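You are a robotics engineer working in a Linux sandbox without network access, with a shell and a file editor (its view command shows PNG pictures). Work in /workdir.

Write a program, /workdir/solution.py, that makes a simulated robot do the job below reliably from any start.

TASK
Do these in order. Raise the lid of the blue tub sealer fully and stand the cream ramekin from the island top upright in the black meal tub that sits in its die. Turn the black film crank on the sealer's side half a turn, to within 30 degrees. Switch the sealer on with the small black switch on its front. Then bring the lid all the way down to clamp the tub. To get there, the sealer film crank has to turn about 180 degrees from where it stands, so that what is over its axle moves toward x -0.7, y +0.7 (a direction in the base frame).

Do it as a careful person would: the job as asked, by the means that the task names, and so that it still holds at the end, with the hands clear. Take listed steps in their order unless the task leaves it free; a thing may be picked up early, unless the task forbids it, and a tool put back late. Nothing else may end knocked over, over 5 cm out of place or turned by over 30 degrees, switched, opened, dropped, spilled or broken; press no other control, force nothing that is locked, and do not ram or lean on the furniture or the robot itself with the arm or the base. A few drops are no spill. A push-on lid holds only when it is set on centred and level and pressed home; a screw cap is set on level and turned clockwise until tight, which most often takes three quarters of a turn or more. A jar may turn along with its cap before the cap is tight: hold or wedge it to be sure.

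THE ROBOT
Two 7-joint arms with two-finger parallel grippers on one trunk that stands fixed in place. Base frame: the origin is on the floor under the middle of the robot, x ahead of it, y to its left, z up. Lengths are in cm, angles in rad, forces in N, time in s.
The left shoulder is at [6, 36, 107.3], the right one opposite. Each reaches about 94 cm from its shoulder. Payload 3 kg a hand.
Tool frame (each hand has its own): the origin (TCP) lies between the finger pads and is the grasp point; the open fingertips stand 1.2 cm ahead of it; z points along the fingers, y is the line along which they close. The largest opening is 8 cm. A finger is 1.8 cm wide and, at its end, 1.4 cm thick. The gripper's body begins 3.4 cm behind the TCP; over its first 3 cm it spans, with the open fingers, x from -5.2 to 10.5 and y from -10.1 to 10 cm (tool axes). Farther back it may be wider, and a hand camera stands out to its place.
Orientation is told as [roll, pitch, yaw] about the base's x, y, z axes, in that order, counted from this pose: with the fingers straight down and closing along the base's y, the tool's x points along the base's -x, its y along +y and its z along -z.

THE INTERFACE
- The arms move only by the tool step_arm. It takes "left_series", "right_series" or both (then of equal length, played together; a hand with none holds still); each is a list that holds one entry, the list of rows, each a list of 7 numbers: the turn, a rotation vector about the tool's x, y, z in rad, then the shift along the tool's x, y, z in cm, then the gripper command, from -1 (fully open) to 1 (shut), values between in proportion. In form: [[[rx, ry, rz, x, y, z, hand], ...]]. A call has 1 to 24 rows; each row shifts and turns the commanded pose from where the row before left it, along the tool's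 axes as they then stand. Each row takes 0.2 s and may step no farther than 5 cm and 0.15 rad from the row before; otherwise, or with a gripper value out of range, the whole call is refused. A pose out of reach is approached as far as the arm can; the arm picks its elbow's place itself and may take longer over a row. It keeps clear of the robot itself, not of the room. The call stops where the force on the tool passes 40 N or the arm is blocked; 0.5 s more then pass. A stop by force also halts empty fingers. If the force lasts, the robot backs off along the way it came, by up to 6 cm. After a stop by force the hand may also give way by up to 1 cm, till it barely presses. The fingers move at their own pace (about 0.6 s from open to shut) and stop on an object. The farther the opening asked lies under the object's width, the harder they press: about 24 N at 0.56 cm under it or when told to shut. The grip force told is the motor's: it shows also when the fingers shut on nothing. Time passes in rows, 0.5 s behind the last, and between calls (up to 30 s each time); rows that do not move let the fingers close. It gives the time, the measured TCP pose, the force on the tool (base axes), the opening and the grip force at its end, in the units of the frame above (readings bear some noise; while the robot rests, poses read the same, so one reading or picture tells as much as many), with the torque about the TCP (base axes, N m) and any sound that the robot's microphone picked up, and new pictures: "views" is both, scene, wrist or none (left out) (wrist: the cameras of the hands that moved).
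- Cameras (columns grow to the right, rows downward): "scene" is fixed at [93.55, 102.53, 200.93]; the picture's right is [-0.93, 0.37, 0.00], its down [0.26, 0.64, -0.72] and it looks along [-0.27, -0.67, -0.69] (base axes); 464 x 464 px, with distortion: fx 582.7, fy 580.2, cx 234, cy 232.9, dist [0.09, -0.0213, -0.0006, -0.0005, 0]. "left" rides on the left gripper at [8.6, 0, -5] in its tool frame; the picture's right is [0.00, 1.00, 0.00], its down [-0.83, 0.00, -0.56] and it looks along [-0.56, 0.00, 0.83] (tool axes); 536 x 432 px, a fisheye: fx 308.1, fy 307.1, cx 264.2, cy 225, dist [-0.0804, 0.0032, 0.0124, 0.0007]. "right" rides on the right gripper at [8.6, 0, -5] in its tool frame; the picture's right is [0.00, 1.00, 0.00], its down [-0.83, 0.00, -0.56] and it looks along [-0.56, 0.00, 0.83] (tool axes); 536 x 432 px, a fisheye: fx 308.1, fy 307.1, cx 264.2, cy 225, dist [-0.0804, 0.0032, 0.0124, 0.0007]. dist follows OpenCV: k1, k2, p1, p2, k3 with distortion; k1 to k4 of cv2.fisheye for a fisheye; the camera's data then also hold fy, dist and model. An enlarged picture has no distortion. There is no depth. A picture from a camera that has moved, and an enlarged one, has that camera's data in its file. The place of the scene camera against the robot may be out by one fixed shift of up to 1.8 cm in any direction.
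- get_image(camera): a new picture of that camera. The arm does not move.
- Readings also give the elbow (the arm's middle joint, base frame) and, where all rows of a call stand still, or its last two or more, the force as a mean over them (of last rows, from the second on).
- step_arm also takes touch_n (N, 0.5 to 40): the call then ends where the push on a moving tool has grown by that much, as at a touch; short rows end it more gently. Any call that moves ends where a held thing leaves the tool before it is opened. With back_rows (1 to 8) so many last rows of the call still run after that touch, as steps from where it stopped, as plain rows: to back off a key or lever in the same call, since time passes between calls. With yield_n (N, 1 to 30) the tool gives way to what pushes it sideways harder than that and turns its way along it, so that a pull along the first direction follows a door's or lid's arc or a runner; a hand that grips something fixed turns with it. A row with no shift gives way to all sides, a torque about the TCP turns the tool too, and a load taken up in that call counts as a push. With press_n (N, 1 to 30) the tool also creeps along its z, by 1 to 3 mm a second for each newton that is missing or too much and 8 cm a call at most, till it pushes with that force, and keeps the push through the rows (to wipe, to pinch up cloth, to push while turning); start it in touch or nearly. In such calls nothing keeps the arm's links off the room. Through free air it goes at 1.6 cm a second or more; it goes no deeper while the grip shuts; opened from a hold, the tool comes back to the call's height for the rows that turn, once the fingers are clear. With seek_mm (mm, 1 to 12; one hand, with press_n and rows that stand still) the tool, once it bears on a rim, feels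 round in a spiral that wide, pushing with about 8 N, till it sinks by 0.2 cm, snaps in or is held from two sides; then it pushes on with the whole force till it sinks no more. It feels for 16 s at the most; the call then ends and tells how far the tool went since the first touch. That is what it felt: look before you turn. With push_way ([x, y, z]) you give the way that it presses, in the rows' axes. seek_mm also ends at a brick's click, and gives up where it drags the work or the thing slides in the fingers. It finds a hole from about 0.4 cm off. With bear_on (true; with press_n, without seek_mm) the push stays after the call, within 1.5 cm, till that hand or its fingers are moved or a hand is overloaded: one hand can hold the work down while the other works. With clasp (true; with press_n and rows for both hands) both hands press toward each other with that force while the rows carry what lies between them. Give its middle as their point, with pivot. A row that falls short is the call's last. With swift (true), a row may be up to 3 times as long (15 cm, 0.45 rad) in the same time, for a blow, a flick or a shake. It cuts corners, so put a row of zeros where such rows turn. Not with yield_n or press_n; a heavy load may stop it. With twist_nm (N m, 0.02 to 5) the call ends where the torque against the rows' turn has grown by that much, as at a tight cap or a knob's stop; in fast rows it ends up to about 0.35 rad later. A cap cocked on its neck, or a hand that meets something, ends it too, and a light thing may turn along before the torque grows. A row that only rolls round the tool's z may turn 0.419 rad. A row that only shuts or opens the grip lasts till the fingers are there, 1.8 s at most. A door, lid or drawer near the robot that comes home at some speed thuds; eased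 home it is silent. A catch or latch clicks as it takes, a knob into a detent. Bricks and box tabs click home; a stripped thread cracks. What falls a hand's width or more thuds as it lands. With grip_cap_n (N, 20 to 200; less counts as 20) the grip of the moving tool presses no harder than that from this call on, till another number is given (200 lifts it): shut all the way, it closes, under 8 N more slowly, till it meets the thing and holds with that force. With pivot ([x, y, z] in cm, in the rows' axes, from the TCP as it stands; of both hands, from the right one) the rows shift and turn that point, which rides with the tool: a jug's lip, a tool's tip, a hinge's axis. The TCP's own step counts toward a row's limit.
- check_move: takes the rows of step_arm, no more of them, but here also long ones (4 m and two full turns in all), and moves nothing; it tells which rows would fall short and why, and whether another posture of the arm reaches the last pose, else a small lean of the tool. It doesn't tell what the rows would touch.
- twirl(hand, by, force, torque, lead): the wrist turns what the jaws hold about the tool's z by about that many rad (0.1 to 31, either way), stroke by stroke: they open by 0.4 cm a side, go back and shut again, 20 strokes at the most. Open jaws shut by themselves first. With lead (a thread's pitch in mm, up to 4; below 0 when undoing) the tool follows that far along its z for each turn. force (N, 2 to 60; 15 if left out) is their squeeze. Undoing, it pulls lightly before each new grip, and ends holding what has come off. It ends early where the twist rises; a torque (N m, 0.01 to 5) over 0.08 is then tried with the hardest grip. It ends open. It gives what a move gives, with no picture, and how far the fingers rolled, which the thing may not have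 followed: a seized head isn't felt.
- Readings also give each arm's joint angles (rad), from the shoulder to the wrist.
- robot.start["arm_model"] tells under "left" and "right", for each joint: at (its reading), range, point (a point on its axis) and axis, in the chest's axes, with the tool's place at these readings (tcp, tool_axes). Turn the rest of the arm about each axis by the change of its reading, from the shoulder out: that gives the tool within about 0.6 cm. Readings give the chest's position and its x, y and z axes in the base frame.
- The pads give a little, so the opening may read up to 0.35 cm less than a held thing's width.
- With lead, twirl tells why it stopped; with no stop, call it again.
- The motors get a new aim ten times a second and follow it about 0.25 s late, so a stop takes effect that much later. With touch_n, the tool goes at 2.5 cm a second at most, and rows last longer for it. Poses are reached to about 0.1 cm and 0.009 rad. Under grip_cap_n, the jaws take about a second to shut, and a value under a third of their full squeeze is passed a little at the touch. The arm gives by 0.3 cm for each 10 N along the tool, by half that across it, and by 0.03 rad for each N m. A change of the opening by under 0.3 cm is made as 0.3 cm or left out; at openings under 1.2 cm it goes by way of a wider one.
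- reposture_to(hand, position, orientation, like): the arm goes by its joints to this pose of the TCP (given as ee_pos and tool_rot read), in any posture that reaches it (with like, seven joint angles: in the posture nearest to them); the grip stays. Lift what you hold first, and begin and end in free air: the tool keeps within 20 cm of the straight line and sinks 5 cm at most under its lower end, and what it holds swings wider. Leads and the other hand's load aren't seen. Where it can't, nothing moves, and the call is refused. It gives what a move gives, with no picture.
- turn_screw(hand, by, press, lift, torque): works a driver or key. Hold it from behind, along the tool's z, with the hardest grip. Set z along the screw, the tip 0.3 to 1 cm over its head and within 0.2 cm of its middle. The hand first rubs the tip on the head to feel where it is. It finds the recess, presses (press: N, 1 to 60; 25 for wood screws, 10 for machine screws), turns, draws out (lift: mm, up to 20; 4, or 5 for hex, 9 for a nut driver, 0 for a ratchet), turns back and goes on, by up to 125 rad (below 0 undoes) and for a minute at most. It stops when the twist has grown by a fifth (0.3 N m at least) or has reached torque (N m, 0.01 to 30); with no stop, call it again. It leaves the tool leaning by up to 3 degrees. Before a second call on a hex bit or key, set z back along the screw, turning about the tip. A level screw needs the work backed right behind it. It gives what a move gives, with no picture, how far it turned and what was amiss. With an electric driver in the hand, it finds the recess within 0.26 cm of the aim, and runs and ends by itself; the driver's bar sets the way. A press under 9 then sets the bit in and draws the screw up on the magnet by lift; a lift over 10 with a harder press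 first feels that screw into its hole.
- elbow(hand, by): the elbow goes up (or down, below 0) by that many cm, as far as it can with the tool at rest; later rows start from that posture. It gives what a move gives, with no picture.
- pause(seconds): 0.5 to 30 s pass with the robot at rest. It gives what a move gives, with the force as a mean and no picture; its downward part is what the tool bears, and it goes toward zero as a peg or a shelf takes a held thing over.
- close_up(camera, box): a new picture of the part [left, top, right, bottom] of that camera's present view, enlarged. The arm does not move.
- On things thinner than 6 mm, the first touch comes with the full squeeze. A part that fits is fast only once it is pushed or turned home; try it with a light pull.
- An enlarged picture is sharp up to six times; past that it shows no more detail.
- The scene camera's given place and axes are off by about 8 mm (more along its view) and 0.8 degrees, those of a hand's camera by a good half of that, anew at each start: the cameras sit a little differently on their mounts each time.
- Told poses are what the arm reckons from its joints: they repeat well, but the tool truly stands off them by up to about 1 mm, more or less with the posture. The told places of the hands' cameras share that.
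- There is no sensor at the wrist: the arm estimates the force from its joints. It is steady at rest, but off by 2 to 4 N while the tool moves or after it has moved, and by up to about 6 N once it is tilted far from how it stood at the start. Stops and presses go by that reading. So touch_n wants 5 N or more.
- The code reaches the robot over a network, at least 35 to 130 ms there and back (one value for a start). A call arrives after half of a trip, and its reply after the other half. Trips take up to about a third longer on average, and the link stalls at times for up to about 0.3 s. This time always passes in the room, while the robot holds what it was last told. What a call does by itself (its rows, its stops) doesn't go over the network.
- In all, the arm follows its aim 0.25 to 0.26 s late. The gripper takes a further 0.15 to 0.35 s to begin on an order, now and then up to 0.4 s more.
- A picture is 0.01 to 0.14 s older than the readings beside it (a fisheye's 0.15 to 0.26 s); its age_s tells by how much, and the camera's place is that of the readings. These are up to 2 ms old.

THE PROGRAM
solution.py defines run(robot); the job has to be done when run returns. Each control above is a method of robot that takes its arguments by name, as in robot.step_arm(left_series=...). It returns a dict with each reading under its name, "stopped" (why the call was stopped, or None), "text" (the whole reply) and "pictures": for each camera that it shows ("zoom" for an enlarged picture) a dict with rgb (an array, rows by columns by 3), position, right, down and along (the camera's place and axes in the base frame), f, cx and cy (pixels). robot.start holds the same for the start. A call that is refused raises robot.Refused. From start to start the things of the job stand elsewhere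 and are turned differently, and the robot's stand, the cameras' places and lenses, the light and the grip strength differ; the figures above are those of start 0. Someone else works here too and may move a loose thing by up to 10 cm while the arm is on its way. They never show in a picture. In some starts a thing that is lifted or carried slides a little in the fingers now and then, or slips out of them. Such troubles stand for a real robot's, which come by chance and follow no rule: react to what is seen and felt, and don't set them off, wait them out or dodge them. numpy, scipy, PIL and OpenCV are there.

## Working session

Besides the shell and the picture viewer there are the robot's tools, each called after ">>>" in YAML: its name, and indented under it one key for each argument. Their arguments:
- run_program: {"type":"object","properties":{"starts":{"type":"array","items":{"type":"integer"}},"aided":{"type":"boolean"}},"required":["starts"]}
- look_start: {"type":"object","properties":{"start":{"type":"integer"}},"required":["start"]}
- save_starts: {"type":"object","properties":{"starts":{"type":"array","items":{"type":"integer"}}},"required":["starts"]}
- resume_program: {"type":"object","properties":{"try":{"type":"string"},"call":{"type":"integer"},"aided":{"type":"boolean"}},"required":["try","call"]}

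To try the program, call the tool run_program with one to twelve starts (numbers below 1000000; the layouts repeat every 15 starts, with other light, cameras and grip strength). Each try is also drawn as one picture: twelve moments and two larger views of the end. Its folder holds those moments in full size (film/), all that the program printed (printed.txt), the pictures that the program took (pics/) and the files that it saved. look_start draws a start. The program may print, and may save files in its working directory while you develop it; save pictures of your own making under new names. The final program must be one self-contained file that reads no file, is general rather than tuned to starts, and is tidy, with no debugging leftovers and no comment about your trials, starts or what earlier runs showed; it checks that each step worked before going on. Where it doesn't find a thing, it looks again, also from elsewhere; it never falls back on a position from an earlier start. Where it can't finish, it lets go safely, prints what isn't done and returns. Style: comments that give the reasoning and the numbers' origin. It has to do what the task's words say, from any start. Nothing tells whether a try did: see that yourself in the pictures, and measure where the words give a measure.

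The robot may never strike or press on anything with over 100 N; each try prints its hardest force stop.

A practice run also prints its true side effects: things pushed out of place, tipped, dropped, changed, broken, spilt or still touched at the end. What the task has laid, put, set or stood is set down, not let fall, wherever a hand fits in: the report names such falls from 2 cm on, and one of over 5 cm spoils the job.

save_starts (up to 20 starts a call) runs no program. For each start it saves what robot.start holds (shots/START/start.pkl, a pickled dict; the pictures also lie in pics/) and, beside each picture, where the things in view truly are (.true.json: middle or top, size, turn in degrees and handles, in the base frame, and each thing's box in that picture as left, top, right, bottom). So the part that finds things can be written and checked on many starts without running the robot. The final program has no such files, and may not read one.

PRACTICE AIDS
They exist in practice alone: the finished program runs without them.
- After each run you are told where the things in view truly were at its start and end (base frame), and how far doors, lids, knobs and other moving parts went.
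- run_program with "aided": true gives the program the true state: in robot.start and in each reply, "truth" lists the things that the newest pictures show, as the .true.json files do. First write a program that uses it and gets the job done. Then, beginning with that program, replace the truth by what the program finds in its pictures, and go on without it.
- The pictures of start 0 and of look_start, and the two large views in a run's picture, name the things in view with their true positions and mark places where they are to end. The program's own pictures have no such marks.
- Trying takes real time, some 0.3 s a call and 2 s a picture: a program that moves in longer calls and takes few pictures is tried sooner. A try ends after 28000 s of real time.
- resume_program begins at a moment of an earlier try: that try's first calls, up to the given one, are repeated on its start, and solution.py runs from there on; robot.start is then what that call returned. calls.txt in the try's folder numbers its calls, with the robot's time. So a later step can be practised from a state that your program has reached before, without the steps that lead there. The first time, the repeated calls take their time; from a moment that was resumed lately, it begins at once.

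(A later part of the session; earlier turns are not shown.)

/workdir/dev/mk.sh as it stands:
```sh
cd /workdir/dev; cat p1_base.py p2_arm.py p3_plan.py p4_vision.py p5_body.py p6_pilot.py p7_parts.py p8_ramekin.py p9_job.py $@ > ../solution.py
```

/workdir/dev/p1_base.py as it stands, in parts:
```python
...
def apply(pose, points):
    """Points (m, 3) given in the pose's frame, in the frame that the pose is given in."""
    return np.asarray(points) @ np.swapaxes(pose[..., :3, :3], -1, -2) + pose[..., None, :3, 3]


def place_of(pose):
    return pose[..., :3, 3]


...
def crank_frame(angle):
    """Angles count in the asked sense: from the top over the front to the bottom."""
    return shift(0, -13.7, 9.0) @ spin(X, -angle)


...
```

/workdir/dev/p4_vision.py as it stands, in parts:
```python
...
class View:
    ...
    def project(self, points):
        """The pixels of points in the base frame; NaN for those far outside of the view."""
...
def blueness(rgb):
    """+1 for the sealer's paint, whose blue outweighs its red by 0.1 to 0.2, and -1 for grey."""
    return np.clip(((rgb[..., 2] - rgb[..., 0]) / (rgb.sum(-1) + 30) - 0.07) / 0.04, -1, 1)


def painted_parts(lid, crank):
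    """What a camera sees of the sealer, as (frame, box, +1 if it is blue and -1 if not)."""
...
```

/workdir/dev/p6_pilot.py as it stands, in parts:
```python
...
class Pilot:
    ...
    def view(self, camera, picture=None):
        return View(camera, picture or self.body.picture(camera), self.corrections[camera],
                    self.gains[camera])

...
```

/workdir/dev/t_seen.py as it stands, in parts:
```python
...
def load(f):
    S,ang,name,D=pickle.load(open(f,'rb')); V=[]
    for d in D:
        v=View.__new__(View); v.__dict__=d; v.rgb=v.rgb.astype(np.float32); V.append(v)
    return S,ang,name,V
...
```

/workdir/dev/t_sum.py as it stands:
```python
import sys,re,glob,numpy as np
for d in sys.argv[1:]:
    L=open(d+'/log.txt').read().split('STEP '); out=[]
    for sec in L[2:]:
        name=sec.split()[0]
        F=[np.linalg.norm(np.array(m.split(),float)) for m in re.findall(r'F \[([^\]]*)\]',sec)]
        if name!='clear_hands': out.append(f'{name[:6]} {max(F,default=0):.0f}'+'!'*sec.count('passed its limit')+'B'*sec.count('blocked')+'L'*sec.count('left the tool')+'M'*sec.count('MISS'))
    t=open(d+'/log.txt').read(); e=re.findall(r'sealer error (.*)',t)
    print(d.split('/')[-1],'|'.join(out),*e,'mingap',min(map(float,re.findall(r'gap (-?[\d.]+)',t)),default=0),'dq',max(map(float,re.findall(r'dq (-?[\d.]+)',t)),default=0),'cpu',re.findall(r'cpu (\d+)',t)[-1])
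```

>>> run_program:
  starts: [15,16,19,26,27,28,22,17]
  aided: true

```text
start 15: the program ran to its end; ended at 279 s after 192 calls; force stops 1, the hardest at 40 N; side effects: none; picture: runs/017_start15/film.png
truly, at the start (base frame, cm): sealer lid middle [83.9, 23.6, 101.6], turned to 3.0 degrees (shut 0.0, open 85.0); ramekin middle [68.0, 31.6, 90.0], turned 170.0 degrees; sealer film crank middle [94.6, 11.6, 97.2], turned to -0.0 degrees (shut 0.0, open 360.0); tub sealer power switch middle [81.0, 40.6, 90.9], turned to -0.0 degrees (shut 0.0, open 50.0)
truly, at the end (base frame, cm): sealer lid middle [83.9, 23.6, 101.1], turned to 0.1 degrees (shut 0.0, open 85.0); sealer film crank middle [94.6, 11.6, 96.8], turned to 180.5 degrees (shut 0.0, open 360.0); tub sealer power switch middle [81.0, 40.6, 92.3], turned to 49.8 degrees (shut 0.0, open 50.0)
truly, parts that move: sealer lid turns from 0 (shut) to 85 (open) degrees: 3 at the start, -0 to 85 on the way, 0.1 at the end; sealer film crank turns from 0 (shut) to 360 (open) degrees: -0 at the start, -0.5 to 195.9 on the way, 180.5 at the end; tub sealer power switch turns from 0 (shut) to 50 (open) degrees: -0 at the start, -0 to 49.8 on the way, 49.8 at the end; label printer print button slides from 0 (shut) to 5 (open) mm: -0 at the start, -0 to -0 on the way, -0 at the end; thermometer switch slides from 0 (shut) to 12 (open) mm: 0 at the start, 0 to 0 on the way, 0 at the end; printer roll cover turns from 0 (shut) to 95 (open) degrees: -0 at the start, -0 to -0 on the way, -0 at the end; label printer power switch turns from 0 (shut) to 50 (open) degrees: -0 at the start, -0 to -0 on the way, -0 at the end; spray bottle trigger turns from 0 (shut) to 20 (open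) degrees: -0 at the start, -0 to -0 on the way, -0 at the end
Trying again: the crank has not made half a turn.
Trying again: the hand met something on its way to the crank.
Done: ramekin in the tub, crank turned, sealer on, lid clamped.

start 16: the program ran to its end; ended at 243 s after 160 calls; force stops 0; side effects: none; picture: runs/017_start16/film.png
truly, at the start (base frame, cm): sealer lid middle [71.0, 2.4, 101.6], turned to 3.0 degrees (shut 0.0, open 85.0); ramekin middle [59.7, 31.3, 90.0], turned 3.0 degrees; sealer film crank middle [70.0, -13.7, 97.2], turned to -0.0 degrees (shut 0.0, open 360.0); tub sealer power switch middle [81.0, 16.4, 90.9], turned to -0.0 degrees (shut 0.0, open 50.0)
truly, at the end (base frame, cm): sealer lid middle [71.0, 2.4, 101.1], turned to 0.1 degrees (shut 0.0, open 85.0); sealer film crank middle [70.0, -13.7, 96.8], turned to 181.4 degrees (shut 0.0, open 360.0); tub sealer power switch middle [81.0, 16.4, 92.3], turned to 49.8 degrees (shut 0.0, open 50.0)
truly, parts that move: sealer lid turns from 0 (shut) to 85 (open) degrees: 3 at the start, -0 to 85 on the way, 0.1 at the end; sealer film crank turns from 0 (shut) to 360 (open) degrees: -0 at the start, -0 to 181.7 on the way, 181.4 at the end; tub sealer power switch turns from 0 (shut) to 50 (open) degrees: -0 at the start, -0 to 49.8 on the way, 49.8 at the end; printer roll cover turns from 0 (shut) to 95 (open) degrees: -0 at the start, -0 to -0 on the way, -0 at the end; spray bottle trigger turns from 0 (shut) to 20 (open) degrees: -0 at the start, -0 to -0 on the way, -0 at the end; label printer print button slides from 0 (shut) to 5 (open) mm: -0 at the start, -0 to -0 on the way, -0 at the end; label printer power switch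 turns from 0 (shut) to 50 (open) degrees: -0 at the start, -0 to -0 on the way, -0 at the end; fork drawer slides from 0 (shut) to 384 (open) mm: 0 at the start, 0 to 0 on the way, 0 at the end
Trying again: the hand met something on its way to the lid.
Done: ramekin in the tub, crank turned, sealer on, lid clamped.

start 19: the program ran to its end; ended at 218 s after 150 calls; force stops 0; side effects: none; picture: runs/017_start19/film.png
truly, at the start (base frame, cm): sealer lid middle [30.7, -69.7, 101.6], turned to 3.0 degrees (shut 0.0, open 85.0); ramekin middle [36.8, -42.4, 90.0], turned -135.0 degrees; sealer film crank middle [18.6, -80.4, 97.2], turned to -0.0 degrees (shut 0.0, open 360.0); tub sealer power switch middle [47.7, -66.9, 90.9], turned to -0.0 degrees (shut 0.0, open 50.0)
truly, at the end (base frame, cm): sealer lid middle [30.7, -69.7, 101.1], turned to 0.1 degrees (shut 0.0, open 85.0); ramekin middle [31.6, -69.1, 96.9], turned 180.0 degrees; sealer film crank middle [18.6, -80.4, 96.8], turned to 174.1 degrees (shut 0.0, open 360.0); tub sealer power switch middle [47.7, -66.9, 92.3], turned to 49.8 degrees (shut 0.0, open 50.0)
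truly, parts that move: sealer lid turns from 0 (shut) to 85 (open) degrees: 3 at the start, 0.1 to 85 on the way, 0.1 at the end; sealer film crank turns from 0 (shut) to 360 (open) degrees: -0 at the start, -0 to 174.1 on the way, 174.1 at the end; tub sealer power switch turns from 0 (shut) to 50 (open) degrees: -0 at the start, -0 to 49.8 on the way, 49.8 at the end; label printer print button slides from 0 (shut) to 5 (open) mm: -0 at the start, -0 to -0 on the way, -0 at the end; spray bottle trigger turns from 0 (shut) to 20 (open) degrees: -0 at the start, -0 to -0 on the way, -0 at the end; printer roll cover turns from 0 (shut) to 95 (open) degrees: -0 at the start, -0 to -0 on the way, -0 at the end; thermometer switch slides from 0 (shut) to 12 (open) mm: 0 at the start, 0 to 0 on the way, 0 at the end; label printer power switch turns from 0 (shut) to 50 (open) degrees: -0 at the start, -0 to -0 on the way, -0 at the end
Done: ramekin in the tub, crank turned, sealer on, lid clamped.

start 26: the program ran to its end; ended at 214 s after 142 calls; force stops 0; side effects: none; picture: runs/017_start26/film.png
truly, at the start (base frame, cm): sealer lid middle [71.0, 2.4, 101.6], turned to 3.0 degrees (shut 0.0, open 85.0); ramekin middle [64.3, 34.4, 90.0], turned -12.0 degrees; sealer film crank middle [70.0, -13.7, 97.2], turned to -0.0 degrees (shut 0.0, open 360.0); tub sealer power switch middle [81.0, 16.4, 90.9], turned to -0.0 degrees (shut 0.0, open 50.0)
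truly, at the end (base frame, cm): sealer lid middle [71.0, 2.4, 101.1], turned to 0.1 degrees (shut 0.0, open 85.0); sealer film crank middle [70.0, -13.7, 96.8], turned to 180.5 degrees (shut 0.0, open 360.0); tub sealer power switch middle [81.0, 16.4, 92.3], turned to 49.8 degrees (shut 0.0, open 50.0)
truly, parts that move: sealer lid turns from 0 (shut) to 85 (open) degrees: 3 at the start, -0 to 85 on the way, 0.1 at the end; sealer film crank turns from 0 (shut) to 360 (open) degrees: -0 at the start, -0 to 180.5 on the way, 180.5 at the end; tub sealer power switch turns from 0 (shut) to 50 (open) degrees: -0 at the start, -0 to 49.8 on the way, 49.8 at the end; label printer print button slides from 0 (shut) to 5 (open) mm: -0 at the start, -0 to -0 on the way, -0 at the end; printer roll cover turns from 0 (shut) to 95 (open) degrees: -0 at the start, -0 to -0 on the way, -0 at the end; spray bottle trigger turns from 0 (shut) to 20 (open) degrees: -0 at the start, -0 to -0 on the way, -0 at the end; label printer power switch turns from 0 (shut) to 50 (open) degrees: -0 at the start, -0 to -0 on the way, -0 at the end; thermometer switch slides from 0 (shut) to 12 (open) mm: 0 at the start, 0 to 0 on the way, 0 at the end
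Trying again: the fingers missed the ramekin.
Done: ramekin in the tub, crank turned, sealer on, lid clamped.

start 27: the program ran to its end; ended at 209 s after 138 calls; force stops 0; side effects: none; picture: runs/017_start27/film.png
truly, at the start (base frame, cm): sealer lid middle [71.0, -22.6, 101.6], turned to 3.0 degrees (shut 0.0, open 85.0); ramekin middle [76.2, 9.0, 90.0], turned 96.0 degrees; sealer film crank middle [70.1, -38.7, 97.2], turned to -0.0 degrees (shut 0.0, open 360.0); tub sealer power switch middle [81.0, -8.5, 90.9], turned to -0.0 degrees (shut 0.0, open 50.0)
truly, at the end (base frame, cm): sealer lid middle [71.0, -22.6, 101.1], turned to 0.1 degrees (shut 0.0, open 85.0); ramekin middle [70.8, -22.1, 96.9], turned 35.0 degrees; meal tub middle [71.0, -22.0, 96.7], turned 0.0 degrees; sealer film crank middle [70.1, -38.7, 96.8], turned to 178.1 degrees (shut 0.0, open 360.0); tub sealer power switch middle [81.0, -8.5, 92.3], turned to 49.9 degrees (shut 0.0, open 50.0)
truly, parts that move: sealer lid turns from 0 (shut) to 85 (open) degrees: 3 at the start, -0 to 84.5 on the way, 0.1 at the end; sealer film crank turns from 0 (shut) to 360 (open) degrees: -0 at the start, -0 to 178.2 on the way, 178.1 at the end; tub sealer power switch turns from 0 (shut) to 50 (open) degrees: -0 at the start, -0 to 49.9 on the way, 49.9 at the end; printer roll cover turns from 0 (shut) to 95 (open) degrees: -0 at the start, -0 to -0 on the way, -0 at the end; spray bottle trigger turns from 0 (shut) to 20 (open) degrees: -0 at the start, -0 to -0 on the way, -0 at the end; thermometer switch slides from 0 (shut) to 12 (open) mm: 0 at the start, 0 to 0 on the way, 0 at the end; label printer print button slides from 0 (shut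) to 5 (open) mm: -0 at the start, -0 to -0 on the way, -0 at the end; label printer power switch turns from 0 (shut) to 50 (open) degrees: -0 at the start, -0 to -0 on the way, -0 at the end
Done: ramekin in the tub, crank turned, sealer on, lid clamped.

start 28: the program ran to its end; ended at 222 s after 132 calls; force stops 0; side effects: none; picture: runs/017_start28/film.png
truly, at the start (base frame, cm): sealer lid middle [47.4, -16.0, 101.6], turned to 3.0 degrees (shut 0.0, open 85.0); ramekin middle [74.0, -0.5, 90.0], turned 61.0 degrees; sealer film crank middle [31.3, -15.1, 97.2], turned to -0.0 degrees (shut 0.0, open 360.0); tub sealer power switch middle [61.5, -26.0, 90.9], turned to -0.0 degrees (shut 0.0, open 50.0); label printer plug middle [29.2, -45.0, 107.5], turned 90.0 degrees; spray bottle trigger middle [52.3, -54.5, 110.5], turned to -0.0 degrees (shut 0.0, open 20.0)
truly, at the end (base frame, cm): sealer lid middle [47.4, -16.0, 101.1], turned to 0.1 degrees (shut 0.0, open 85.0); ramekin middle [48.6, -15.8, 96.9], turned 7.0 degrees; meal tub middle [48.0, -16.0, 96.7], turned -90.0 degrees; sealer film crank middle [31.3, -15.1, 96.8], turned to 180.3 degrees (shut 0.0, open 360.0); tub sealer power switch middle [61.5, -26.0, 92.3], turned to 49.8 degrees (shut 0.0, open 50.0); label printer plug middle [29.2, -45.0, 107.5], turned 90.0 degrees
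truly, parts that move: sealer lid turns from 0 (shut) to 85 (open) degrees: 3 at the start, -0 to 85 on the way, 0.1 at the end; sealer film crank turns from 0 (shut) to 360 (open) degrees: -0 at the start, -0 to 180.3 on the way, 180.3 at the end; tub sealer power switch turns from 0 (shut) to 50 (open) degrees: -0 at the start, -0 to 49.8 on the way, 49.8 at the end; spray bottle trigger turns from 0 (shut) to 20 (open) degrees: -0 at the start, -0 to -0 on the way, -0 at the end; label printer print button slides from 0 (shut) to 5 (open) mm: -0 at the start, -0 to -0 on the way, -0 at the end; printer roll cover turns from 0 (shut) to 95 (open) degrees: -0 at the start, -0 to -0 on the way, -0 at the end; label printer power switch turns from 0 (shut) to 50 (open) degrees: -0 at the start, -0 to -0 on the way, -0 at the end; thermometer switch slides from 0 (shut) to 12 (open) mm: 0 at the start, 0 to 0 on the way, 0 at the end
Done: ramekin in the tub, crank turned, sealer on, lid clamped.

start 22: the program ran to its end; ended at 191 s after 123 calls; force stops 0; side effects: none; picture: runs/017_start22/film.png
truly, at the start (base frame, cm): sealer lid middle [69.7, 37.8, 101.6], turned to 3.0 degrees (shut 0.0, open 85.0); ramekin middle [50.6, 56.6, 90.0], turned -121.0 degrees; sealer film crank middle [80.4, 25.7, 97.2], turned to -0.0 degrees (shut 0.0, open 360.0); tub sealer power switch middle [66.9, 54.8, 90.9], turned to -0.0 degrees (shut 0.0, open 50.0)
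truly, at the end (base frame, cm): sealer lid middle [69.7, 37.8, 101.1], turned to 0.1 degrees (shut 0.0, open 85.0); sealer film crank middle [80.4, 25.7, 96.8], turned to 183.0 degrees (shut 0.0, open 360.0); tub sealer power switch middle [66.9, 54.8, 92.3], turned to 49.9 degrees (shut 0.0, open 50.0)
truly, parts that move: sealer lid turns from 0 (shut) to 85 (open) degrees: 3 at the start, 0 to 85 on the way, 0.1 at the end; sealer film crank turns from 0 (shut) to 360 (open) degrees: -0 at the start, -2.4 to 183 on the way, 183 at the end; tub sealer power switch turns from 0 (shut) to 50 (open) degrees: -0 at the start, -0 to 49.9 on the way, 49.9 at the end; label printer print button slides from 0 (shut) to 5 (open) mm: -0 at the start, -0 to -0 on the way, -0 at the end; thermometer switch slides from 0 (shut) to 12 (open) mm: 0 at the start, 0 to 0 on the way, 0 at the end; spray bottle trigger turns from 0 (shut) to 20 (open) degrees: -0 at the start, -0 to -0 on the way, -0 at the end; printer roll cover turns from 0 (shut) to 95 (open) degrees: -0 at the start, -0 to -0 on the way, -0 at the end; label printer power switch turns from 0 (shut) to 50 (open) degrees: -0 at the start, -0 to -0 on the way, -0 at the end
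Done: ramekin in the tub, crank turned, sealer on, lid clamped.

start 17: the program ran to its end; ended at 195 s after 133 calls; force stops 0; side effects: none; picture: runs/017_start17/film.png
truly, at the start (base frame, cm): sealer lid middle [71.0, 2.4, 101.6], turned to 3.0 degrees (shut 0.0, open 85.0); ramekin middle [62.5, 29.4, 90.0], turned 58.0 degrees; sealer film crank middle [70.1, -13.7, 97.2], turned to -0.0 degrees (shut 0.0, open 360.0); tub sealer power switch middle [81.0, 16.5, 90.9], turned to -0.0 degrees (shut 0.0, open 50.0)
truly, at the end (base frame, cm): sealer lid middle [71.0, 2.4, 101.1], turned to 0.1 degrees (shut 0.0, open 85.0); sealer film crank middle [70.1, -13.7, 96.8], turned to 177.4 degrees (shut 0.0, open 360.0); tub sealer power switch middle [81.0, 16.5, 92.3], turned to 49.8 degrees (shut 0.0, open 50.0)
truly, parts that move: sealer lid turns from 0 (shut) to 85 (open) degrees: 3 at the start, -0 to 85 on the way, 0.1 at the end; sealer film crank turns from 0 (shut) to 360 (open) degrees: -0 at the start, -4.3 to 177.4 on the way, 177.4 at the end; tub sealer power switch turns from 0 (shut) to 50 (open) degrees: -0 at the start, -0 to 49.8 on the way, 49.8 at the end; printer roll cover turns from 0 (shut) to 95 (open) degrees: -0 at the start, -0 to -0 on the way, -0 at the end; spray bottle trigger turns from 0 (shut) to 20 (open) degrees: -0 at the start, -0 to -0 on the way, -0 at the end; label printer print button slides from 0 (shut) to 5 (open) mm: -0 at the start, -0 to -0 on the way, -0 at the end; label printer power switch turns from 0 (shut) to 50 (open) degrees: -0 at the start, -0 to -0 on the way, -0 at the end; thermometer switch slides from 0 (shut) to 12 (open) mm: 0 at the start, 0 to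 0 on the way, 0 at the end
Done: ramekin in the tub, crank turned, sealer on, lid clamped.
```

```bash
cd /workdir; python3 dev/t_sum.py runs/017*; sed -n '/STEP wind_film/,/STEP switch_on/p' runs/017_start15/log.txt | cut -c1-230
```

```text
017_start15 raise_ 16|load_r 3|wind_f 16!MM|switch 15|clamp_ 21 [ 0.04  0.05 -0.13  0.17] mingap 4.4 dq 0.13 cpu 14
017_start16 raise_ 10M|load_r 3|wind_f 11|switch 12|clamp_ 24 [ 0.16  0.2  -0.05 -0.03] mingap 1.6 dq 0.16 cpu 13
017_start17 raise_ 10|load_r 3|wind_f 12|switch 10|clamp_ 23 [ 0.17 -0.14 -0.02  0.13] mingap 1.6 dq 0.18 cpu 10
017_start19 raise_ 10|load_r 3|wind_f 18|switch 15|clamp_ 21 [ 0.19  0.08 -0.06 -0.19] mingap 3.6 dq 0.19 cpu 14
017_start22 raise_ 11|load_r 2|wind_f 6|switch 17|clamp_ 25 [ 0.11 -0.15 -0.04  0.3 ] mingap 1.8 dq 0.18 cpu 9
017_start26 raise_ 15|load_r 4M|wind_f 7|switch 14|clamp_ 27 [-0.22  0.03  0.01 -0.15] mingap 1.5 dq 0.2 cpu 11
017_start27 raise_ 12|load_r 2|wind_f 6|switch 11|clamp_ 32 [-0.17  0.1  -0.01  0.07] mingap 4.5 dq 0.15 cpu 14
017_start28 raise_ 13|load_r 2|wind_f 6|switch 19|clamp_ 21 [-0.2   0.01 -0.02  0.16] mingap 2.2 dq 0.14 cpu 17
STEP wind_film cpu 6
73 step r t 112.8 at [-25.22 -13.71  12.37] F [ 0.2 -0.6  3.7] w 3.59  
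BEGIN right score 1.91 best 1.91 choice 411 len 23 {'lid': (85.0), 'crank': 0.0, 'switch': 0.0}
74 step r t 116.2 at [-18.16 -13.74  12.27] F [-3.1  0.   3.9] w 3.59 i2 dq 0.05 gap 7.4 m 0.61 
75 step r t 118.5 at [-18.16 -13.77  12.26] F [-2.3 -0.3  3.1] w 1.79 i2 dq 0.05 gap 7.5 m 0.61 
76 step r t 121.1 at [-18.18 -11.5   11.37] F [ 0.7 -1.6  7.6] w 1.79 i6 dq 0.06 gap 7.5 m 0.49 
77 step r t 123.9 at [-18.16 -10.61   9.13] F [-0.3 -3.3  8.3] w 1.79 i11 dq 0.04 gap 7.4 m 0.41 
78 step r t 126.6 at [-18.15 -11.54   6.93] F [-1.8 -2.7 12.7] w 1.79 i16 dq 0.09 gap 7.3 m 0.37 
79 step r t 129.3 at [-18.14 -13.77   6.05] F [-3.9  2.6 15.1] w 1.79 i20 dq 0.02 gap 7.5 m 0.37 
80 step r t 130.3 at [-18.14 -13.78   6.05] F [-3.9  2.5  7.9] w 1.79 i20 dq 0.02 gap 7.4 m 0.37 
81 step r t 131.9 at [-18.14 -13.78   6.04] F [-1.   1.6  3.8] w 3.59 i20 dq 0.02 gap 7.5 m 0.37 
82 step r t 133.2 at [-25.12 -13.82   5.83] F [0.4 1.2 3. ] w 3.59 i22 dq 0.03 gap 14.3 m 0.35 
83 pic right [(([-0. ,  3.3,  9. ]), 0)] {'r lid': 85.0, 'crank': 181.2, 'witch': -0.0}
84 pic scene [(([-0. ,  3.3,  9. ]), 0)] {'r lid': 85.0, 'crank': 181.2, 'witch': -0.0}
SEEN crank 224.0 felt 180.7 1
88 step r t 137.8 at [-32.58  -9.17  20.2 ] F [-1.6  1.1  2.3] w 7.97  
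BEGIN right score 2.93 best 2.93 choice 144 len 1 {'lid': (85.0), 'crank': (224.0), 'switch': 0.0}
89 pic right [(([-0. ,  3.3,  9. ]), 0)] {'r lid': 85.0, 'crank': 181.2, 'witch': -0.0}
SEEN crank 220.0 felt 224.0 2
98 step l t 151.9 at [-30.31  -6.69  22.01] F [ 1.4 -1.   2.2] w 8.0  
BEGIN left score 2.45 best 2.45 choice 93 len 1 {'lid': (85.0), 'crank': (220.0), 'switch': 0.0}
99 pic left [(([-0. ,  3.3,  9. ]), 0)] {'r lid': 85.0, 'crank': 181.2, 'witch': -0.0}
SEEN crank 220.0 felt 220.0 3
MISS the crank has not made half a turn
108 step r t 169.0 at [-24.99 -15.43   8.09] F [-0.3 -0.3  3.1] w 3.56  
BEGIN right score 2.47 best 2.47 choice 375 len 9 {'lid': (85.0), 'crank': (220.0), 'switch': 0.0}
109 step r t 171.7 at [-20.38 -15.75   6.99] F [-1.1 -0.1  4.6] w 3.56 i1 dq 0.07 gap 9.5 m 0.44 ['stopped in row 4 (right hand): the force on the tool passed its limit at 40 N (the readings are from after the stop); the commande'
110 step r t 172.5 at [-20.38 -15.75   6.99] F [-0.9 -0.1  4.5] w 3.56 i1 dq 0.07 gap 9.5 m 0.44 
111 step r t 173.9 at [-27.14 -15.28   8.72] F [-0.4 -0.4  4.1] w 3.56 i0 dq 0.09 gap 16.5 m 0.41 
112 pic right [(([-0. ,  3.3,  9. ]), 0)] {'r lid': 85.0, 'crank': 181.1, 'witch': -0.0}
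113 pic scene [(([-0. ,  3.3,  9. ]), 0)] {'r lid': 85.0, 'crank': 181.1, 'witch': -0.0}
SEEN crank 188.0 felt 220.0 1
116 step r t 177.5 at [-36.07 -16.89  10.78] F [-0.3 -0.1  3.6] w 8.0  
BEGIN right score 2.96 best 2.96 choice 10 len 1 {'lid': (85.0), 'crank': (188.0), 'switch': 0.0}
117 pic right [(([-0. ,  3.3,  9. ]), 0)] {'r lid': 85.0, 'crank': 181.1, 'witch': -0.0}
SEEN crank 188.0 felt 188.0 2
BEGIN left score 2.43 best 2.43 choice 86 len 1 {'lid': (85.0), 'crank': (188.0), 'switch': 0.0}
125 pic left [(([-0. ,  3.3,  9. ]), 0)] {'r lid': 85.0, 'crank': 181.1, 'witch': -0.0}
SEEN crank 196.0 felt 188.0 3
MISS the hand met something on its way to the crank
131 step l t 199.7 at [-24.26 -12.83   8.73] F [2.7 1.1 1.5] w 3.6  
BEGIN left score 2.59 best 2.59 choice 339 len 7 {'lid': (85.0), 'crank': (196.0), 'switch': 0.0}
132 step l t 203.2 at [-18.18 -14.63   5.68] F [ 1.6 -1.3  2.5] w 3.6 i2 dq 0.05 gap 7.0 m 0.48 
133 step l t 205.3 at [-18.2  -14.68   5.69] F [ 2.3 -0.  -0.1] w 1.79 i2 dq 0.05 gap 7.1 m 0.47 
134 step l t 206.7 at [-18.19 -13.7    5.54] F [2.5 0.3 0.9] w 1.79 i4 dq 0.05 gap 7.3 m 0.40 
135 step l t 207.4 at [-18.19 -13.7    5.54] F [3.1 0.6 0.9] w 1.79 i4 dq 0.05 gap 7.1 m 0.40 
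136 step l t 208.6 at [-18.22 -13.74   5.51] F [ 2.6 -2.6  0.8] w 3.59 i4 dq 0.05 gap 7.0 m 0.40 
137 step l t 210.1 at [-24.27 -12.84   8.82] F [ 0.9 -0.4  0.5] w 3.59 i6 dq 0.06 gap 14.0 m 0.56 
138 pic left [(([-0. ,  3.3,  9. ]), 0)] {'r lid': 85.0, 'crank': 180.5, 'witch': -0.0}
139 pic scene [(([-0. ,  3.3,  9. ]), 0)] {'r lid': 85.0, 'crank': 180.5, 'witch': -0.0}
SEEN crank 188.0 felt 179.3 1
STEP switch_on cpu 12
```

```bash
cd /workdir; grep -B12 -A8 MISS runs/017_start16/log.txt | cut -c1-260; echo; sed -n '/STEP load_ram/,/STEP wind/p' runs/017_start26/log.txt | cut -c1-230
```

```text
44 step l t 68.9 at [-2.72 10.29 34.5 ] F [-5.5  3.1  3.4] w 3.6 i1 dq 0.12 gap 9.7 m 1.21 ["stopped in row 3 (left hand): the force on the tool changed by as much as was asked; the commanded pose now lies on the row's line"]
45 step l t 69.6 at [-2.65 10.31 34.49] F [-1.4  2.8  1.1] w 3.6 i1 dq 0.12 gap 9.8 m 1.22 
46 step l t 71.7 at [-4.41 15.83 38.11] F [-1.8 -1.1  1.9] w 3.57 i0 dq 0.16 gap 16.4 m 1.20 
47 pic left [(([-11.5,  31.1,   2. ]), 0)] {'r lid': 42.1, 'crank': -0.0, 'witch': -0.0}
48 pic scene [(([-11.5,  31.1,   2. ]), 0)] {'r lid': 42.1, 'crank': -0.0, 'witch': -0.0}
SEEN lid 42.0 felt 48.0 2
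BEGIN right score 2.81 best 2.81 choice 101 len 1 {'lid': (42.0), 'crank': 0.0, 'switch': 0.0}
54 pic right [(([-11.5,  31.1,   2. ]), 0)] {'r lid': 42.1, 'crank': -0.0, 'witch': -0.0}
SEEN lid 42.0 felt 42.0 3
BEGIN right score 2.36 best 2.36 choice 236 len 1 {'lid': (42.0), 'crank': 0.0, 'switch': 0.0}
59 pic right [(([-11.5,  31.1,   2. ]), 0)] {'r lid': 42.1, 'crank': -0.0, 'witch': -0.0}
SEEN lid 42.0 felt 42.0 4
MISS the hand met something on its way to the lid
BEGIN left score 2.48 best 2.48 choice 51 len 11 {'lid': (42.0), 'crank': 0.0, 'switch': 0.0}
68 step l t 103.2 at [-1.93  9.94 31.16] F [-2.1 -0.6  1.1] w 3.57 i2 dq 0.06 gap 6.8 m 0.86 
69 step l t 105.3 at [-1.94  9.98 31.19] F [-1.2 -0.4  3. ] w 1.59 i2 dq 0.06 gap 6.8 m 0.86 
70 step l t 108.3 at [-1.94 -5.83 39.47] F [-5.5  6.5  1.4] w 1.59 i8 dq 0.04 gap 10.1 m 0.68 
71 step l t 112.7 at [-1.93 -7.32 39.62] F [-0.9 -1.3  3.2] w 1.59 i8 dq 0.08 gap 6.4 m 0.60 ["stopped in row 19 (left hand): the force on the tool changed by as much as was asked; the commanded pose now lies on the row's lin"]
72 step l t 113.5 at [-1.93 -7.32 39.62] F [-0.7 -1.7  3.8] w 1.59 i8 dq 0.08 gap 6.9 m 0.60 
73 step l t 114.6 at [-1.87 -7.41 39.4 ] F [-2.  -1.6  1.2] w 3.6 i8 dq 0.08 gap 6.8 m 0.59 
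74 step l t 116.1 at [-3.78 -3.57 45.11] F [-1.7 -0.2  0.3] w 3.6 i10 dq 0.09 gap 13.6 m 0.59 

STEP load_ramekin cpu 6
46 step l t 75.0 at [-2.000e-02  4.435e+01  3.634e+01] F [-0.5  0.9 -0.4] w 7.99  
BEGIN left score 2.92 best 2.92 choice 144 len 1 {'lid': (85.0), 'crank': 0.0, 'switch': 0.0}
47 pic left [(([-6.6, 34.4,  2. ]), 0)] {'r lid': 85.0, 'crank': -0.0, 'witch': -0.0}
rims 26 [(0.92, ([-6.5, 34.2,  4. ])), (0.34, ([-22. ,  26.5,   4. ]))]
rims 5 []
51 step l t 80.7 at [-8.36 30.93 13.1 ] F [-1.4  2.8 -2.1] w 2.56  
BEGIN left score 2.65 best 2.65 choice 443 len 24 {'lid': (85.0), 'crank': 0.0, 'switch': 0.0}
52 pic left [(([-6.6, 34.4,  2. ]), 0)] {'r lid': 85.0, 'crank': -0.0, 'witch': -0.0}
rims 12 [(0.84, ([-6.5, 34.2,  4. ])), (0.36, ([-9.1, 35.4,  4. ]))]
53 step l t 84.2 at [-8.37 30.93  6.6 ] F [-0.3  1.  -1.9] w 2.56 i2 dq 0.06 gap 11.0 m 0.66 
54 pic left [(([-14.3,  40.2,   2. ]), 0)] {'r lid': 85.0, 'crank': -0.0, 'witch': -0.0}
rims 0.8 []
55 step l t 85.8 at [-8.35 31.03 13.1 ] F [-1.2 -0.2 -3.1] w 2.56 i0 dq 0.06 gap 17.5 m 0.69 
56 pic left [(([-14.3,  40.2,   2. ]), 0)] {'r lid': 85.0, 'crank': -0.0, 'witch': -0.0}
rims 12 [(0.37, ([-14.2,  40.1,   4. ])), (0.2, ([-9.2, 34.9,  4. ]))]
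MISS the fingers missed the ramekin
60 step l t 91.4 at [-2.000e-02  3.163e+01  3.631e+01] F [-1.5 -0.3 -2.6] w 7.97  
BEGIN left score 2.87 best 2.87 choice 0 len 1 {'lid': (85.0), 'crank': 0.0, 'switch': 0.0}
61 pic left [(([-14.3,  40.2,   2. ]), 0)] {'r lid': 85.0, 'crank': -0.0, 'witch': -0.0}
rims 26 [(0.9, ([-14.4,  40.2,   4. ])), (0.35, ([-21.6,  26.7,   4. ]))]
rims 5 [(0.32, ([-4.9,  5.1, 10.9])), (0.16, ([-0.6,  5.9, 10.9]))]
65 step l t 96.9 at [-11.13  38.35  13.12] F [-1.4  0.3 -0.7] w 2.59  
BEGIN left score 2.61 best 2.61 choice 844 len 24 {'lid': (85.0), 'crank': 0.0, 'switch': 0.0}
66 pic left [(([-14.3,  40.2,   2. ]), 0)] {'r lid': 85.0, 'crank': -0.0, 'witch': -0.0}
rims 12 [(0.85, ([-14.2,  40.2,   4. ])), (0.19, ([-12.4,  48.4,   4. ]))]
67 step l t 100.4 at [-10.87  38.22   6.58] F [-1.4  0.8 -1. ] w 2.59 i2 dq 0.01 gap 10.7 m 0.37 
68 pic left [(([-14.3,  40.2,   2. ]), 0)] {'r lid': 85.0, 'crank': -0.0, 'witch': -0.0}
rims 0.8 [(0.66, ([-14. ,  40.3,   4. ]))]
69 step l t 102.7 at [-10.87  38.24   3.06] F [-1.5  1.5 -0.3] w 2.59 i3 dq 0.01 gap 7.1 m 0.33 
70 step l t 103.9 at [-10.88  38.25   3.06] F [-0.8  1.2 -1.2] w 0.32 i3 dq 0.01 gap 7.1 m 0.33 
71 step l t 109.3 at [ 1.06 11.29 16.97] F [-1.6 -0.1 -2.4] w 0.32 i15 dq 0.02 gap 14.1 m 0.54 
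72 step l t 110.6 at [ 3.65  4.5  16.97] F [-0.2  1.7 -2.9] w 0.32 i17 dq 0.02 gap 7.6 m 0.49 
73 step l t 113.4 at [ 3.7   4.43 11.61] F [-0.1  1.5 -2.2] w 0.32 i19 dq 0.02 gap 7.9 m 0.48 
74 step l t 116.4 at [3.78 4.44 9.96] F [-1.2  0.8  0.4] w 0.32 i20 dq 0.02 gap 7.1 m 0.47 ["stopped in row 12 (left hand): the force on the tool changed by as much as was asked; the commanded pose now lies on the row's lin"]
75 step l t 117.6 at [3.77 4.43 9.96] F [-1.3  0.6  0.7] w 2.63 i20 dq 0.02 gap 7.1 m 0.47 
76 step l t 119.2 at [ 3.72  4.45 19.94] F [-0.7  0.1 -0.4] w 2.63 i23 dq 0.06 gap 7.3 m 0.42 
77 pic left [(([0.4, 2.7, 8.9]), 0)] {'r lid': 85.0, 'crank': -0.0, 'witch': -0.0}
rims 5 [(0.87, ([ 0.6,  2.8, 10.9]))]
STEP wind_film cpu 7
```

```bash
cd /workdir; sed -n '/STEP raise/,/^44 /p' runs/017_start16/log.txt | cut -c1-260; cat dev/t_seen.py; cat dev/mont.py; ls runs/017_start15 runs/017_start15/pics
```

```text
STEP raise_lid cpu 4
24 step l t 36.7 at [ 1.95 23.32 17.15] F [-0.9 -0.   0. ] w 3.6  
BEGIN left score 2.65 best 2.65 choice 245 len 11 {'lid': 3.0, 'crank': 0.0, 'switch': 0.0}
25 step l t 40.0 at [ 2.   16.65 14.88] F [-1.7 -0.1  0.2] w 3.6 i2 dq 0.01 gap 5.5 m 0.95 
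26 step l t 42.0 at [ 2.   16.63 14.9 ] F [-1.2 -0.2  0.5] w 1.57 i2 dq 0.01 gap 5.6 m 0.95 
27 step l t 45.0 at [ 1.98  9.83 31.24] F [-4.3  5.6 -7.7] w 1.59 i8 dq 0.02 gap 19.6 m 0.70 
28 step l t 45.8 at [ 1.98  9.82 31.25] F [-5.7  3.1 -6.7] w 1.57 i8 dq 0.02 gap 7.4 m 0.70 
29 step l t 47.8 at [ 1.99  9.81 31.29] F [-1.6 -0.   0.3] w 3.57 i8 dq 0.02 gap 7.4 m 0.70 
30 step l t 49.2 at [ 2.12 13.36 37.04] F [-2.  -0.3  0.3] w 3.57 i10 dq 0.03 gap 14.2 m 0.53 
31 pic left [(([-11.5,  31.1,   2. ]), 0)] {'r lid': 42.2, 'crank': -0.0, 'witch': -0.0}
32 pic scene [(([-11.5,  31.1,   2. ]), 0)] {'r lid': 42.2, 'crank': -0.0, 'witch': -0.0}
SEEN lid 48.0 felt 42.7 2
BEGIN right score 2.81 best 2.81 choice 194 len 1 {'lid': (48.0), 'crank': 0.0, 'switch': 0.0}
38 pic right [(([-11.5,  31.1,   2. ]), 0)] {'r lid': 42.2, 'crank': -0.0, 'witch': -0.0}
SEEN lid 42.0 felt 48.0 3
BEGIN left score 2.5 best 2.5 choice 65 len 10 {'lid': (48.0), 'crank': 0.0, 'switch': 0.0}
44 step l t 68.9 at [-2.72 10.29 34.5 ] F [-5.5  3.1  3.4] w 3.6 i1 dq 0.12 gap 9.7 m 1.21 ["stopped in row 3 (left hand): the force on the tool changed by as much as was asked; the commanded pose now lies on the row's line"]
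import sys,pickle,json,os,glob; sys.path.insert(0,'/workdir'); os.chdir('/tmp')
from solution import *
from PIL import Image
def load(f):
    S,ang,name,D=pickle.load(open(f,'rb')); V=[]
    for d in D:
        v=View.__new__(View); v.__dict__=d; v.rgb=v.rgb.astype(np.float32); V.append(v)
    return S,ang,name,V
def flat(v,P,hx,hy,cell):
    im=np.nan_to_num(v.flatten(P,hx,hy,cell)[0]).clip(0,255).astype(np.uint8).copy(); H,W=im.shape[:2]
    for x in range(-int(hx),int(hx)+1): cv2.line(im,(int((x+hx)/cell),H//2-3),(int((x+hx)/cell),H//2+3+8*(x%5==0)),(255,0,0))
    for y in range(-int(hy),int(hy)+1): cv2.line(im,(W//2-3,int((y+hy)/cell)),(W//2+3+8*(y%5==0),int((y+hy)/cell)),(255,0,0))
    return im
import sys,pickle,numpy as np
from PIL import Image
def load(f): return Image.fromarray(pickle.load(open(f,'rb'))['rgb']) if f.endswith('.pkl') else Image.open(f).convert('RGB')
n=int(sys.argv[1]); ims=[load(f) for f in sys.argv[2:]]
w=max(i.width for i in ims);h=max(i.height for i in ims)
M=Image.new('RGB',(w*n,h*((len(ims)+n-1)//n)))
for i,im in enumerate(ims): M.paste(im,(i%n*w,i//n*h))
M.save('/workdir/pics/m.png')
runs/017_start15:
calls.txt
film
film.png
log.txt
pics
printed.txt
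sealer.pkl
seen031.pkl
seen044.pkl
seen084.pkl
seen089.pkl
seen099.pkl
seen113.pkl
seen117.pkl
seen125.pkl
seen139.pkl
seen154.pkl
seen167.pkl
seen189.pkl
solution.py

runs/017_start15/pics:
000_left.json
000_left.png
000_right.json
000_right.png
000_scene.json
000_scene.png
009_left.json
009_left.png
015_left.json
015_left.png
020_left.json
020_left.png
036_left.json
036_left.png
037_scene.json
037_scene.png
052_left.json
052_left.png
053_scene.json
053_scene.png
059_left.json
059_left.png
066_left.json
066_left.png
068_left.json
068_left.png
079_left.json
079_left.png
102_right.json
102_right.png
103_scene.json
103_scene.png
108_right.json
108_right.png
120_left.json
120_left.png
135_right.json
135_right.png
136_scene.json
136_scene.png
140_right.json
140_right.png
149_left.json
149_left.png
164_left.json
164_left.png
165_scene.json
165_scene.png
180_left.json
180_left.png
181_scene.json
181_scene.png
194_left.json
194_left.png
195_scene.json
195_scene.png
217_left.json
217_left.png
218_scene.json
218_scene.png
```

```bash
cd /workdir; sh dev/mk.sh; cat > dev/t_cr.py <<'E'
exec(open('/workdir/dev/t_seen.py').read())
S,ang,name,V=load('/workdir/'+sys.argv[1])
rows=[]
for v in V:
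    a=v.rgb.clip(0,255).astype(np.uint8).copy()
    b=np.repeat(((blueness(cv2.blur(v.rgb,(3,3)))+1)*127).astype(np.uint8)[...,None],3,-1)
    for im in (a,b):
        for ang_,col in ((float(sys.argv[2]),(0,255,0)),(float(sys.argv[3]),(255,0,0))):
            P=v.project(apply(S@crank_frame(ang_),[(-13.7,0,0),(-13.7,0,3.4),(-19.3,0,3.4)]))
            cv2.polylines(im,[np.nan_to_num(P).astype(np.int32)],False,col,1)
    rows.append(np.vstack([a,b]))
Image.fromarray(np.hstack(rows)).save('/workdir/pics/m.png')
E
python3 dev/t_cr.py runs/017_start15/seen099.pkl 181 220
```

```text
(no output)
```

View /workdir/pics/m.png

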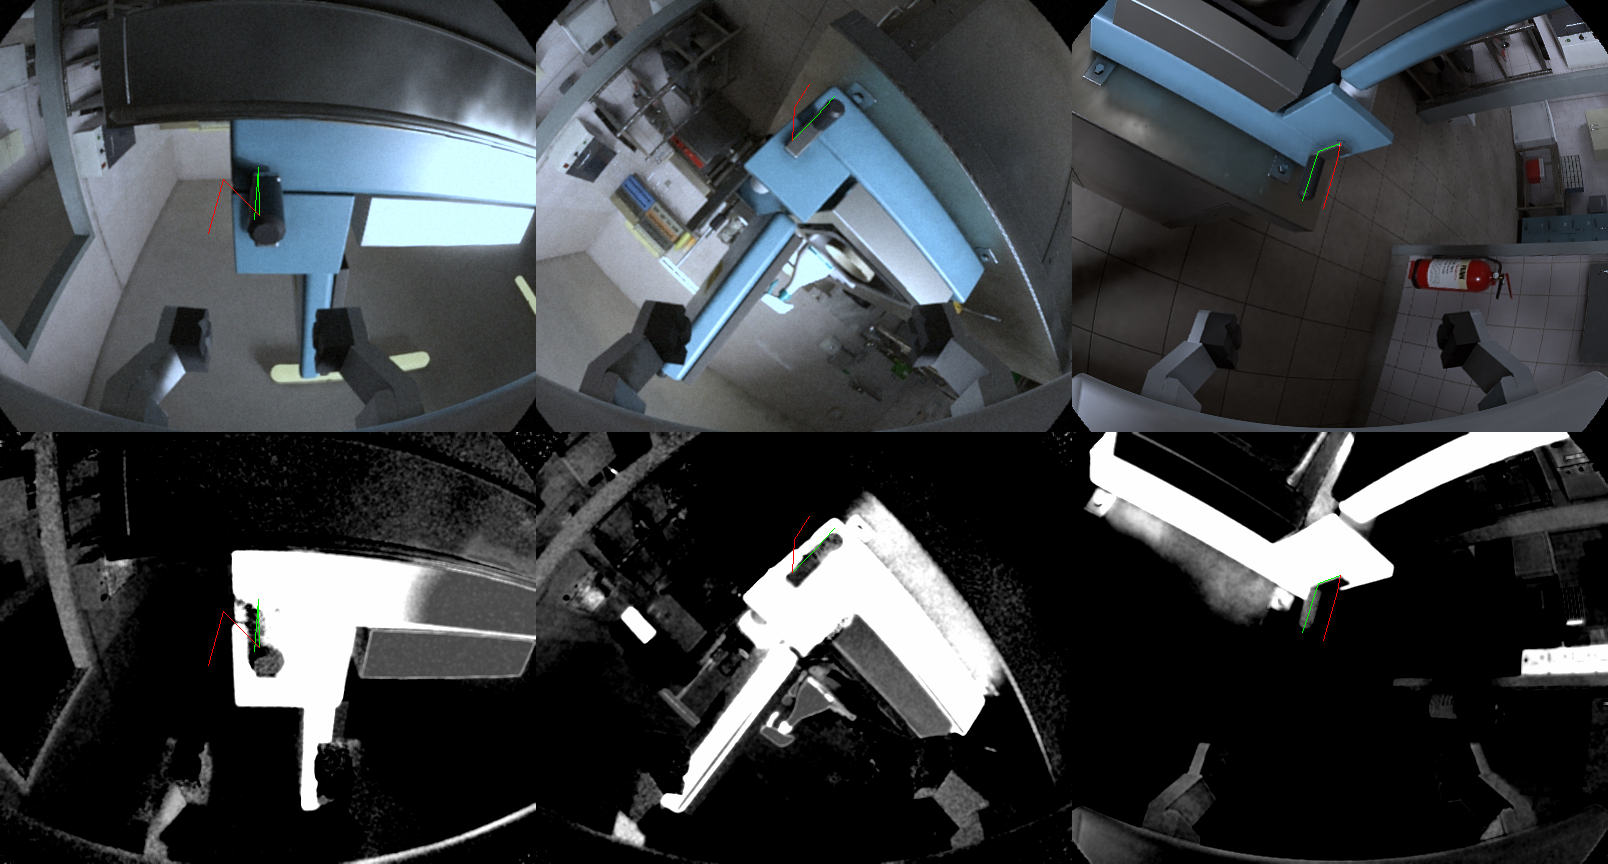

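```bash
cd /workdir; cat > dev/t_ang.py <<'E'
exec(open('/workdir/dev/t_seen.py').read())
import re,solution as M
def cases(part):
    for d in sorted(glob.glob('/workdir/runs/01[4-9]*')+glob.glob('/workdir/runs/0[2-9]*')):
        if not os.path.exists(d+'/log.txt'): continue
        T={}
        for l in open(d+'/log.txt'):
            m=re.match(r'(\d+) pic .*(\{.*\})',l)
            if m: T[int(m[1])]=eval(m[2])
        for f in sorted(glob.glob(d+'/seen*.pkl')):
            S,ang,name,V=load(f)
            t=T.get(int(f[-7:-4]),{}).get({'lid':'r lid','crank':'crank'}.get(name))
            if name==part and t is not None: yield f[14:],S,ang,V,t
def masks(view,guesses):
    pixels = np.stack(np.meshgrid(*(np.arange(2, size, 4) for size in view.size)), -1).reshape(-1, 2)
    rays = view.rays(pixels); out=[]
    for sealer, lid, crank in guesses:
        nearest, blue = np.full(len(rays), np.inf), np.zeros(len(rays), np.int8)
        for frame, box, paint in painted_parts(lid, crank):
            camera = np.linalg.inv(sealer @ frame) @ view.pose
            ways = camera[:3, :3] @ rays.T + 1e-12
            sides = (np.array(box) - place_of(camera))[..., None] / ways
            enter, leave = sides.min(0).max(0), sides.max(0).min(0)
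            hit = (enter < leave) & (enter > 0) & (enter < nearest)
            nearest[hit], blue[hit] = enter[hit], paint
        out.append(blue)
    return cv2.blur(view.rgb,(3,3))[pixels[:,1],pixels[:,0]],np.array(out)
if __name__=='__main__':
  D={}
  for part in ('crank','lid'):
    D[part]=[]
    for f,S,ang,V,t in cases(part):
        opt=np.arange(0,86,1.0) if part=='lid' else np.arange(-60,300,4.0)
        G=[(S,{**ang,part:a}['lid'],{**ang,part:a}['crank']) for a in opt]
        vs=V if len(V)<=(2 if part=='lid' else 1) else V[-1:]
        D[part].append((f,t,opt,[(v.camera,*masks(v,G)) for v in vs]))
  pickle.dump(D,open('/tmp/ang.pkl','wb')); print({k:len(v) for k,v in D.items()})
E
python3 dev/t_ang.py
cat > dev/t_ang2.py <<'E'
import pickle,numpy as np
D=pickle.load(open('/tmp/ang.pkl','rb'))
def ratio(c): return np.clip(((c[...,2]-c[...,0])/(c.sum(-1)+30)-0.07)/0.04,-1,1)
def mk(th,w):
    def f(c,m):
        r=ratio(c); ex=c[:,2]-c[:,0]; med=np.median(ex[r>0.9]) if (r>.9).any() else 1
        return np.minimum(r,np.clip((ex/med-th)/w,-1,1))
    return f
F={'ratio':lambda c,m:ratio(c),**{f'abs{t}':mk(t,.1) for t in (.25,.35,.45,.55,.65)}}
for part in D:
  for name,f in F.items():
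    E=[]
    for n,t,opt,V in D[part]:
        s=sum((f(c,m)*(m>0)).mean(1) for cam,c,m in V)
        E.append(opt[np.argmax(s)]-t if np.ptp(s)>0.004 else np.nan)
    E=np.array(E); print(part,name,'none',np.isnan(E).sum(),'rms %.1f'%np.sqrt(np.nanmean(E**2)),np.round(np.sort(E[~np.isnan(E)])[[0,1,2,3,-4,-3,-2,-1]]))
E
python3 dev/t_ang2.py
```

```text
{'crank': 37, 'lid': 67}
crank ratio none 0 rms 13.1 [-7. -5. -5. -4. 23. 27. 39. 43.]
crank abs0.25 none 0 rms 8.9 [-9. -5. -5. -4. 13. 19. 23. 23.]
crank abs0.35 none 0 rms 8.5 [-9. -5. -4. -3. 11. 15. 23. 27.]
crank abs0.45 none 0 rms 7.8 [-9. -5. -3. -3. 11. 15. 15. 27.]
crank abs0.55 none 0 rms 10.9 [-48. -13.  -7.  -6.  11.  11.  15.  27.]
crank abs0.65 none 0 rms 28.8 [-160.  -52.  -21.  -17.    9.    9.   15.   27.]
lid ratio none 0 rms 0.9 [-1. -0. -0. -0.  2.  2.  2.  6.]
lid abs0.25 none 0 rms 0.9 [-1. -0. -0. -0.  2.  2.  2.  6.]
lid abs0.35 none 0 rms 0.9 [-1. -0. -0. -0.  2.  2.  2.  6.]
lid abs0.45 none 0 rms 1.1 [-0. -0. -0. -0.  2.  2.  5.  6.]
lid abs0.55 none 0 rms 1.5 [-0. -0. -0. -0.  5.  5.  6.  6.]
lid abs0.65 none 0 rms 1.8 [-0. -0. -0. -0.  5.  5.  6.  6.]
```

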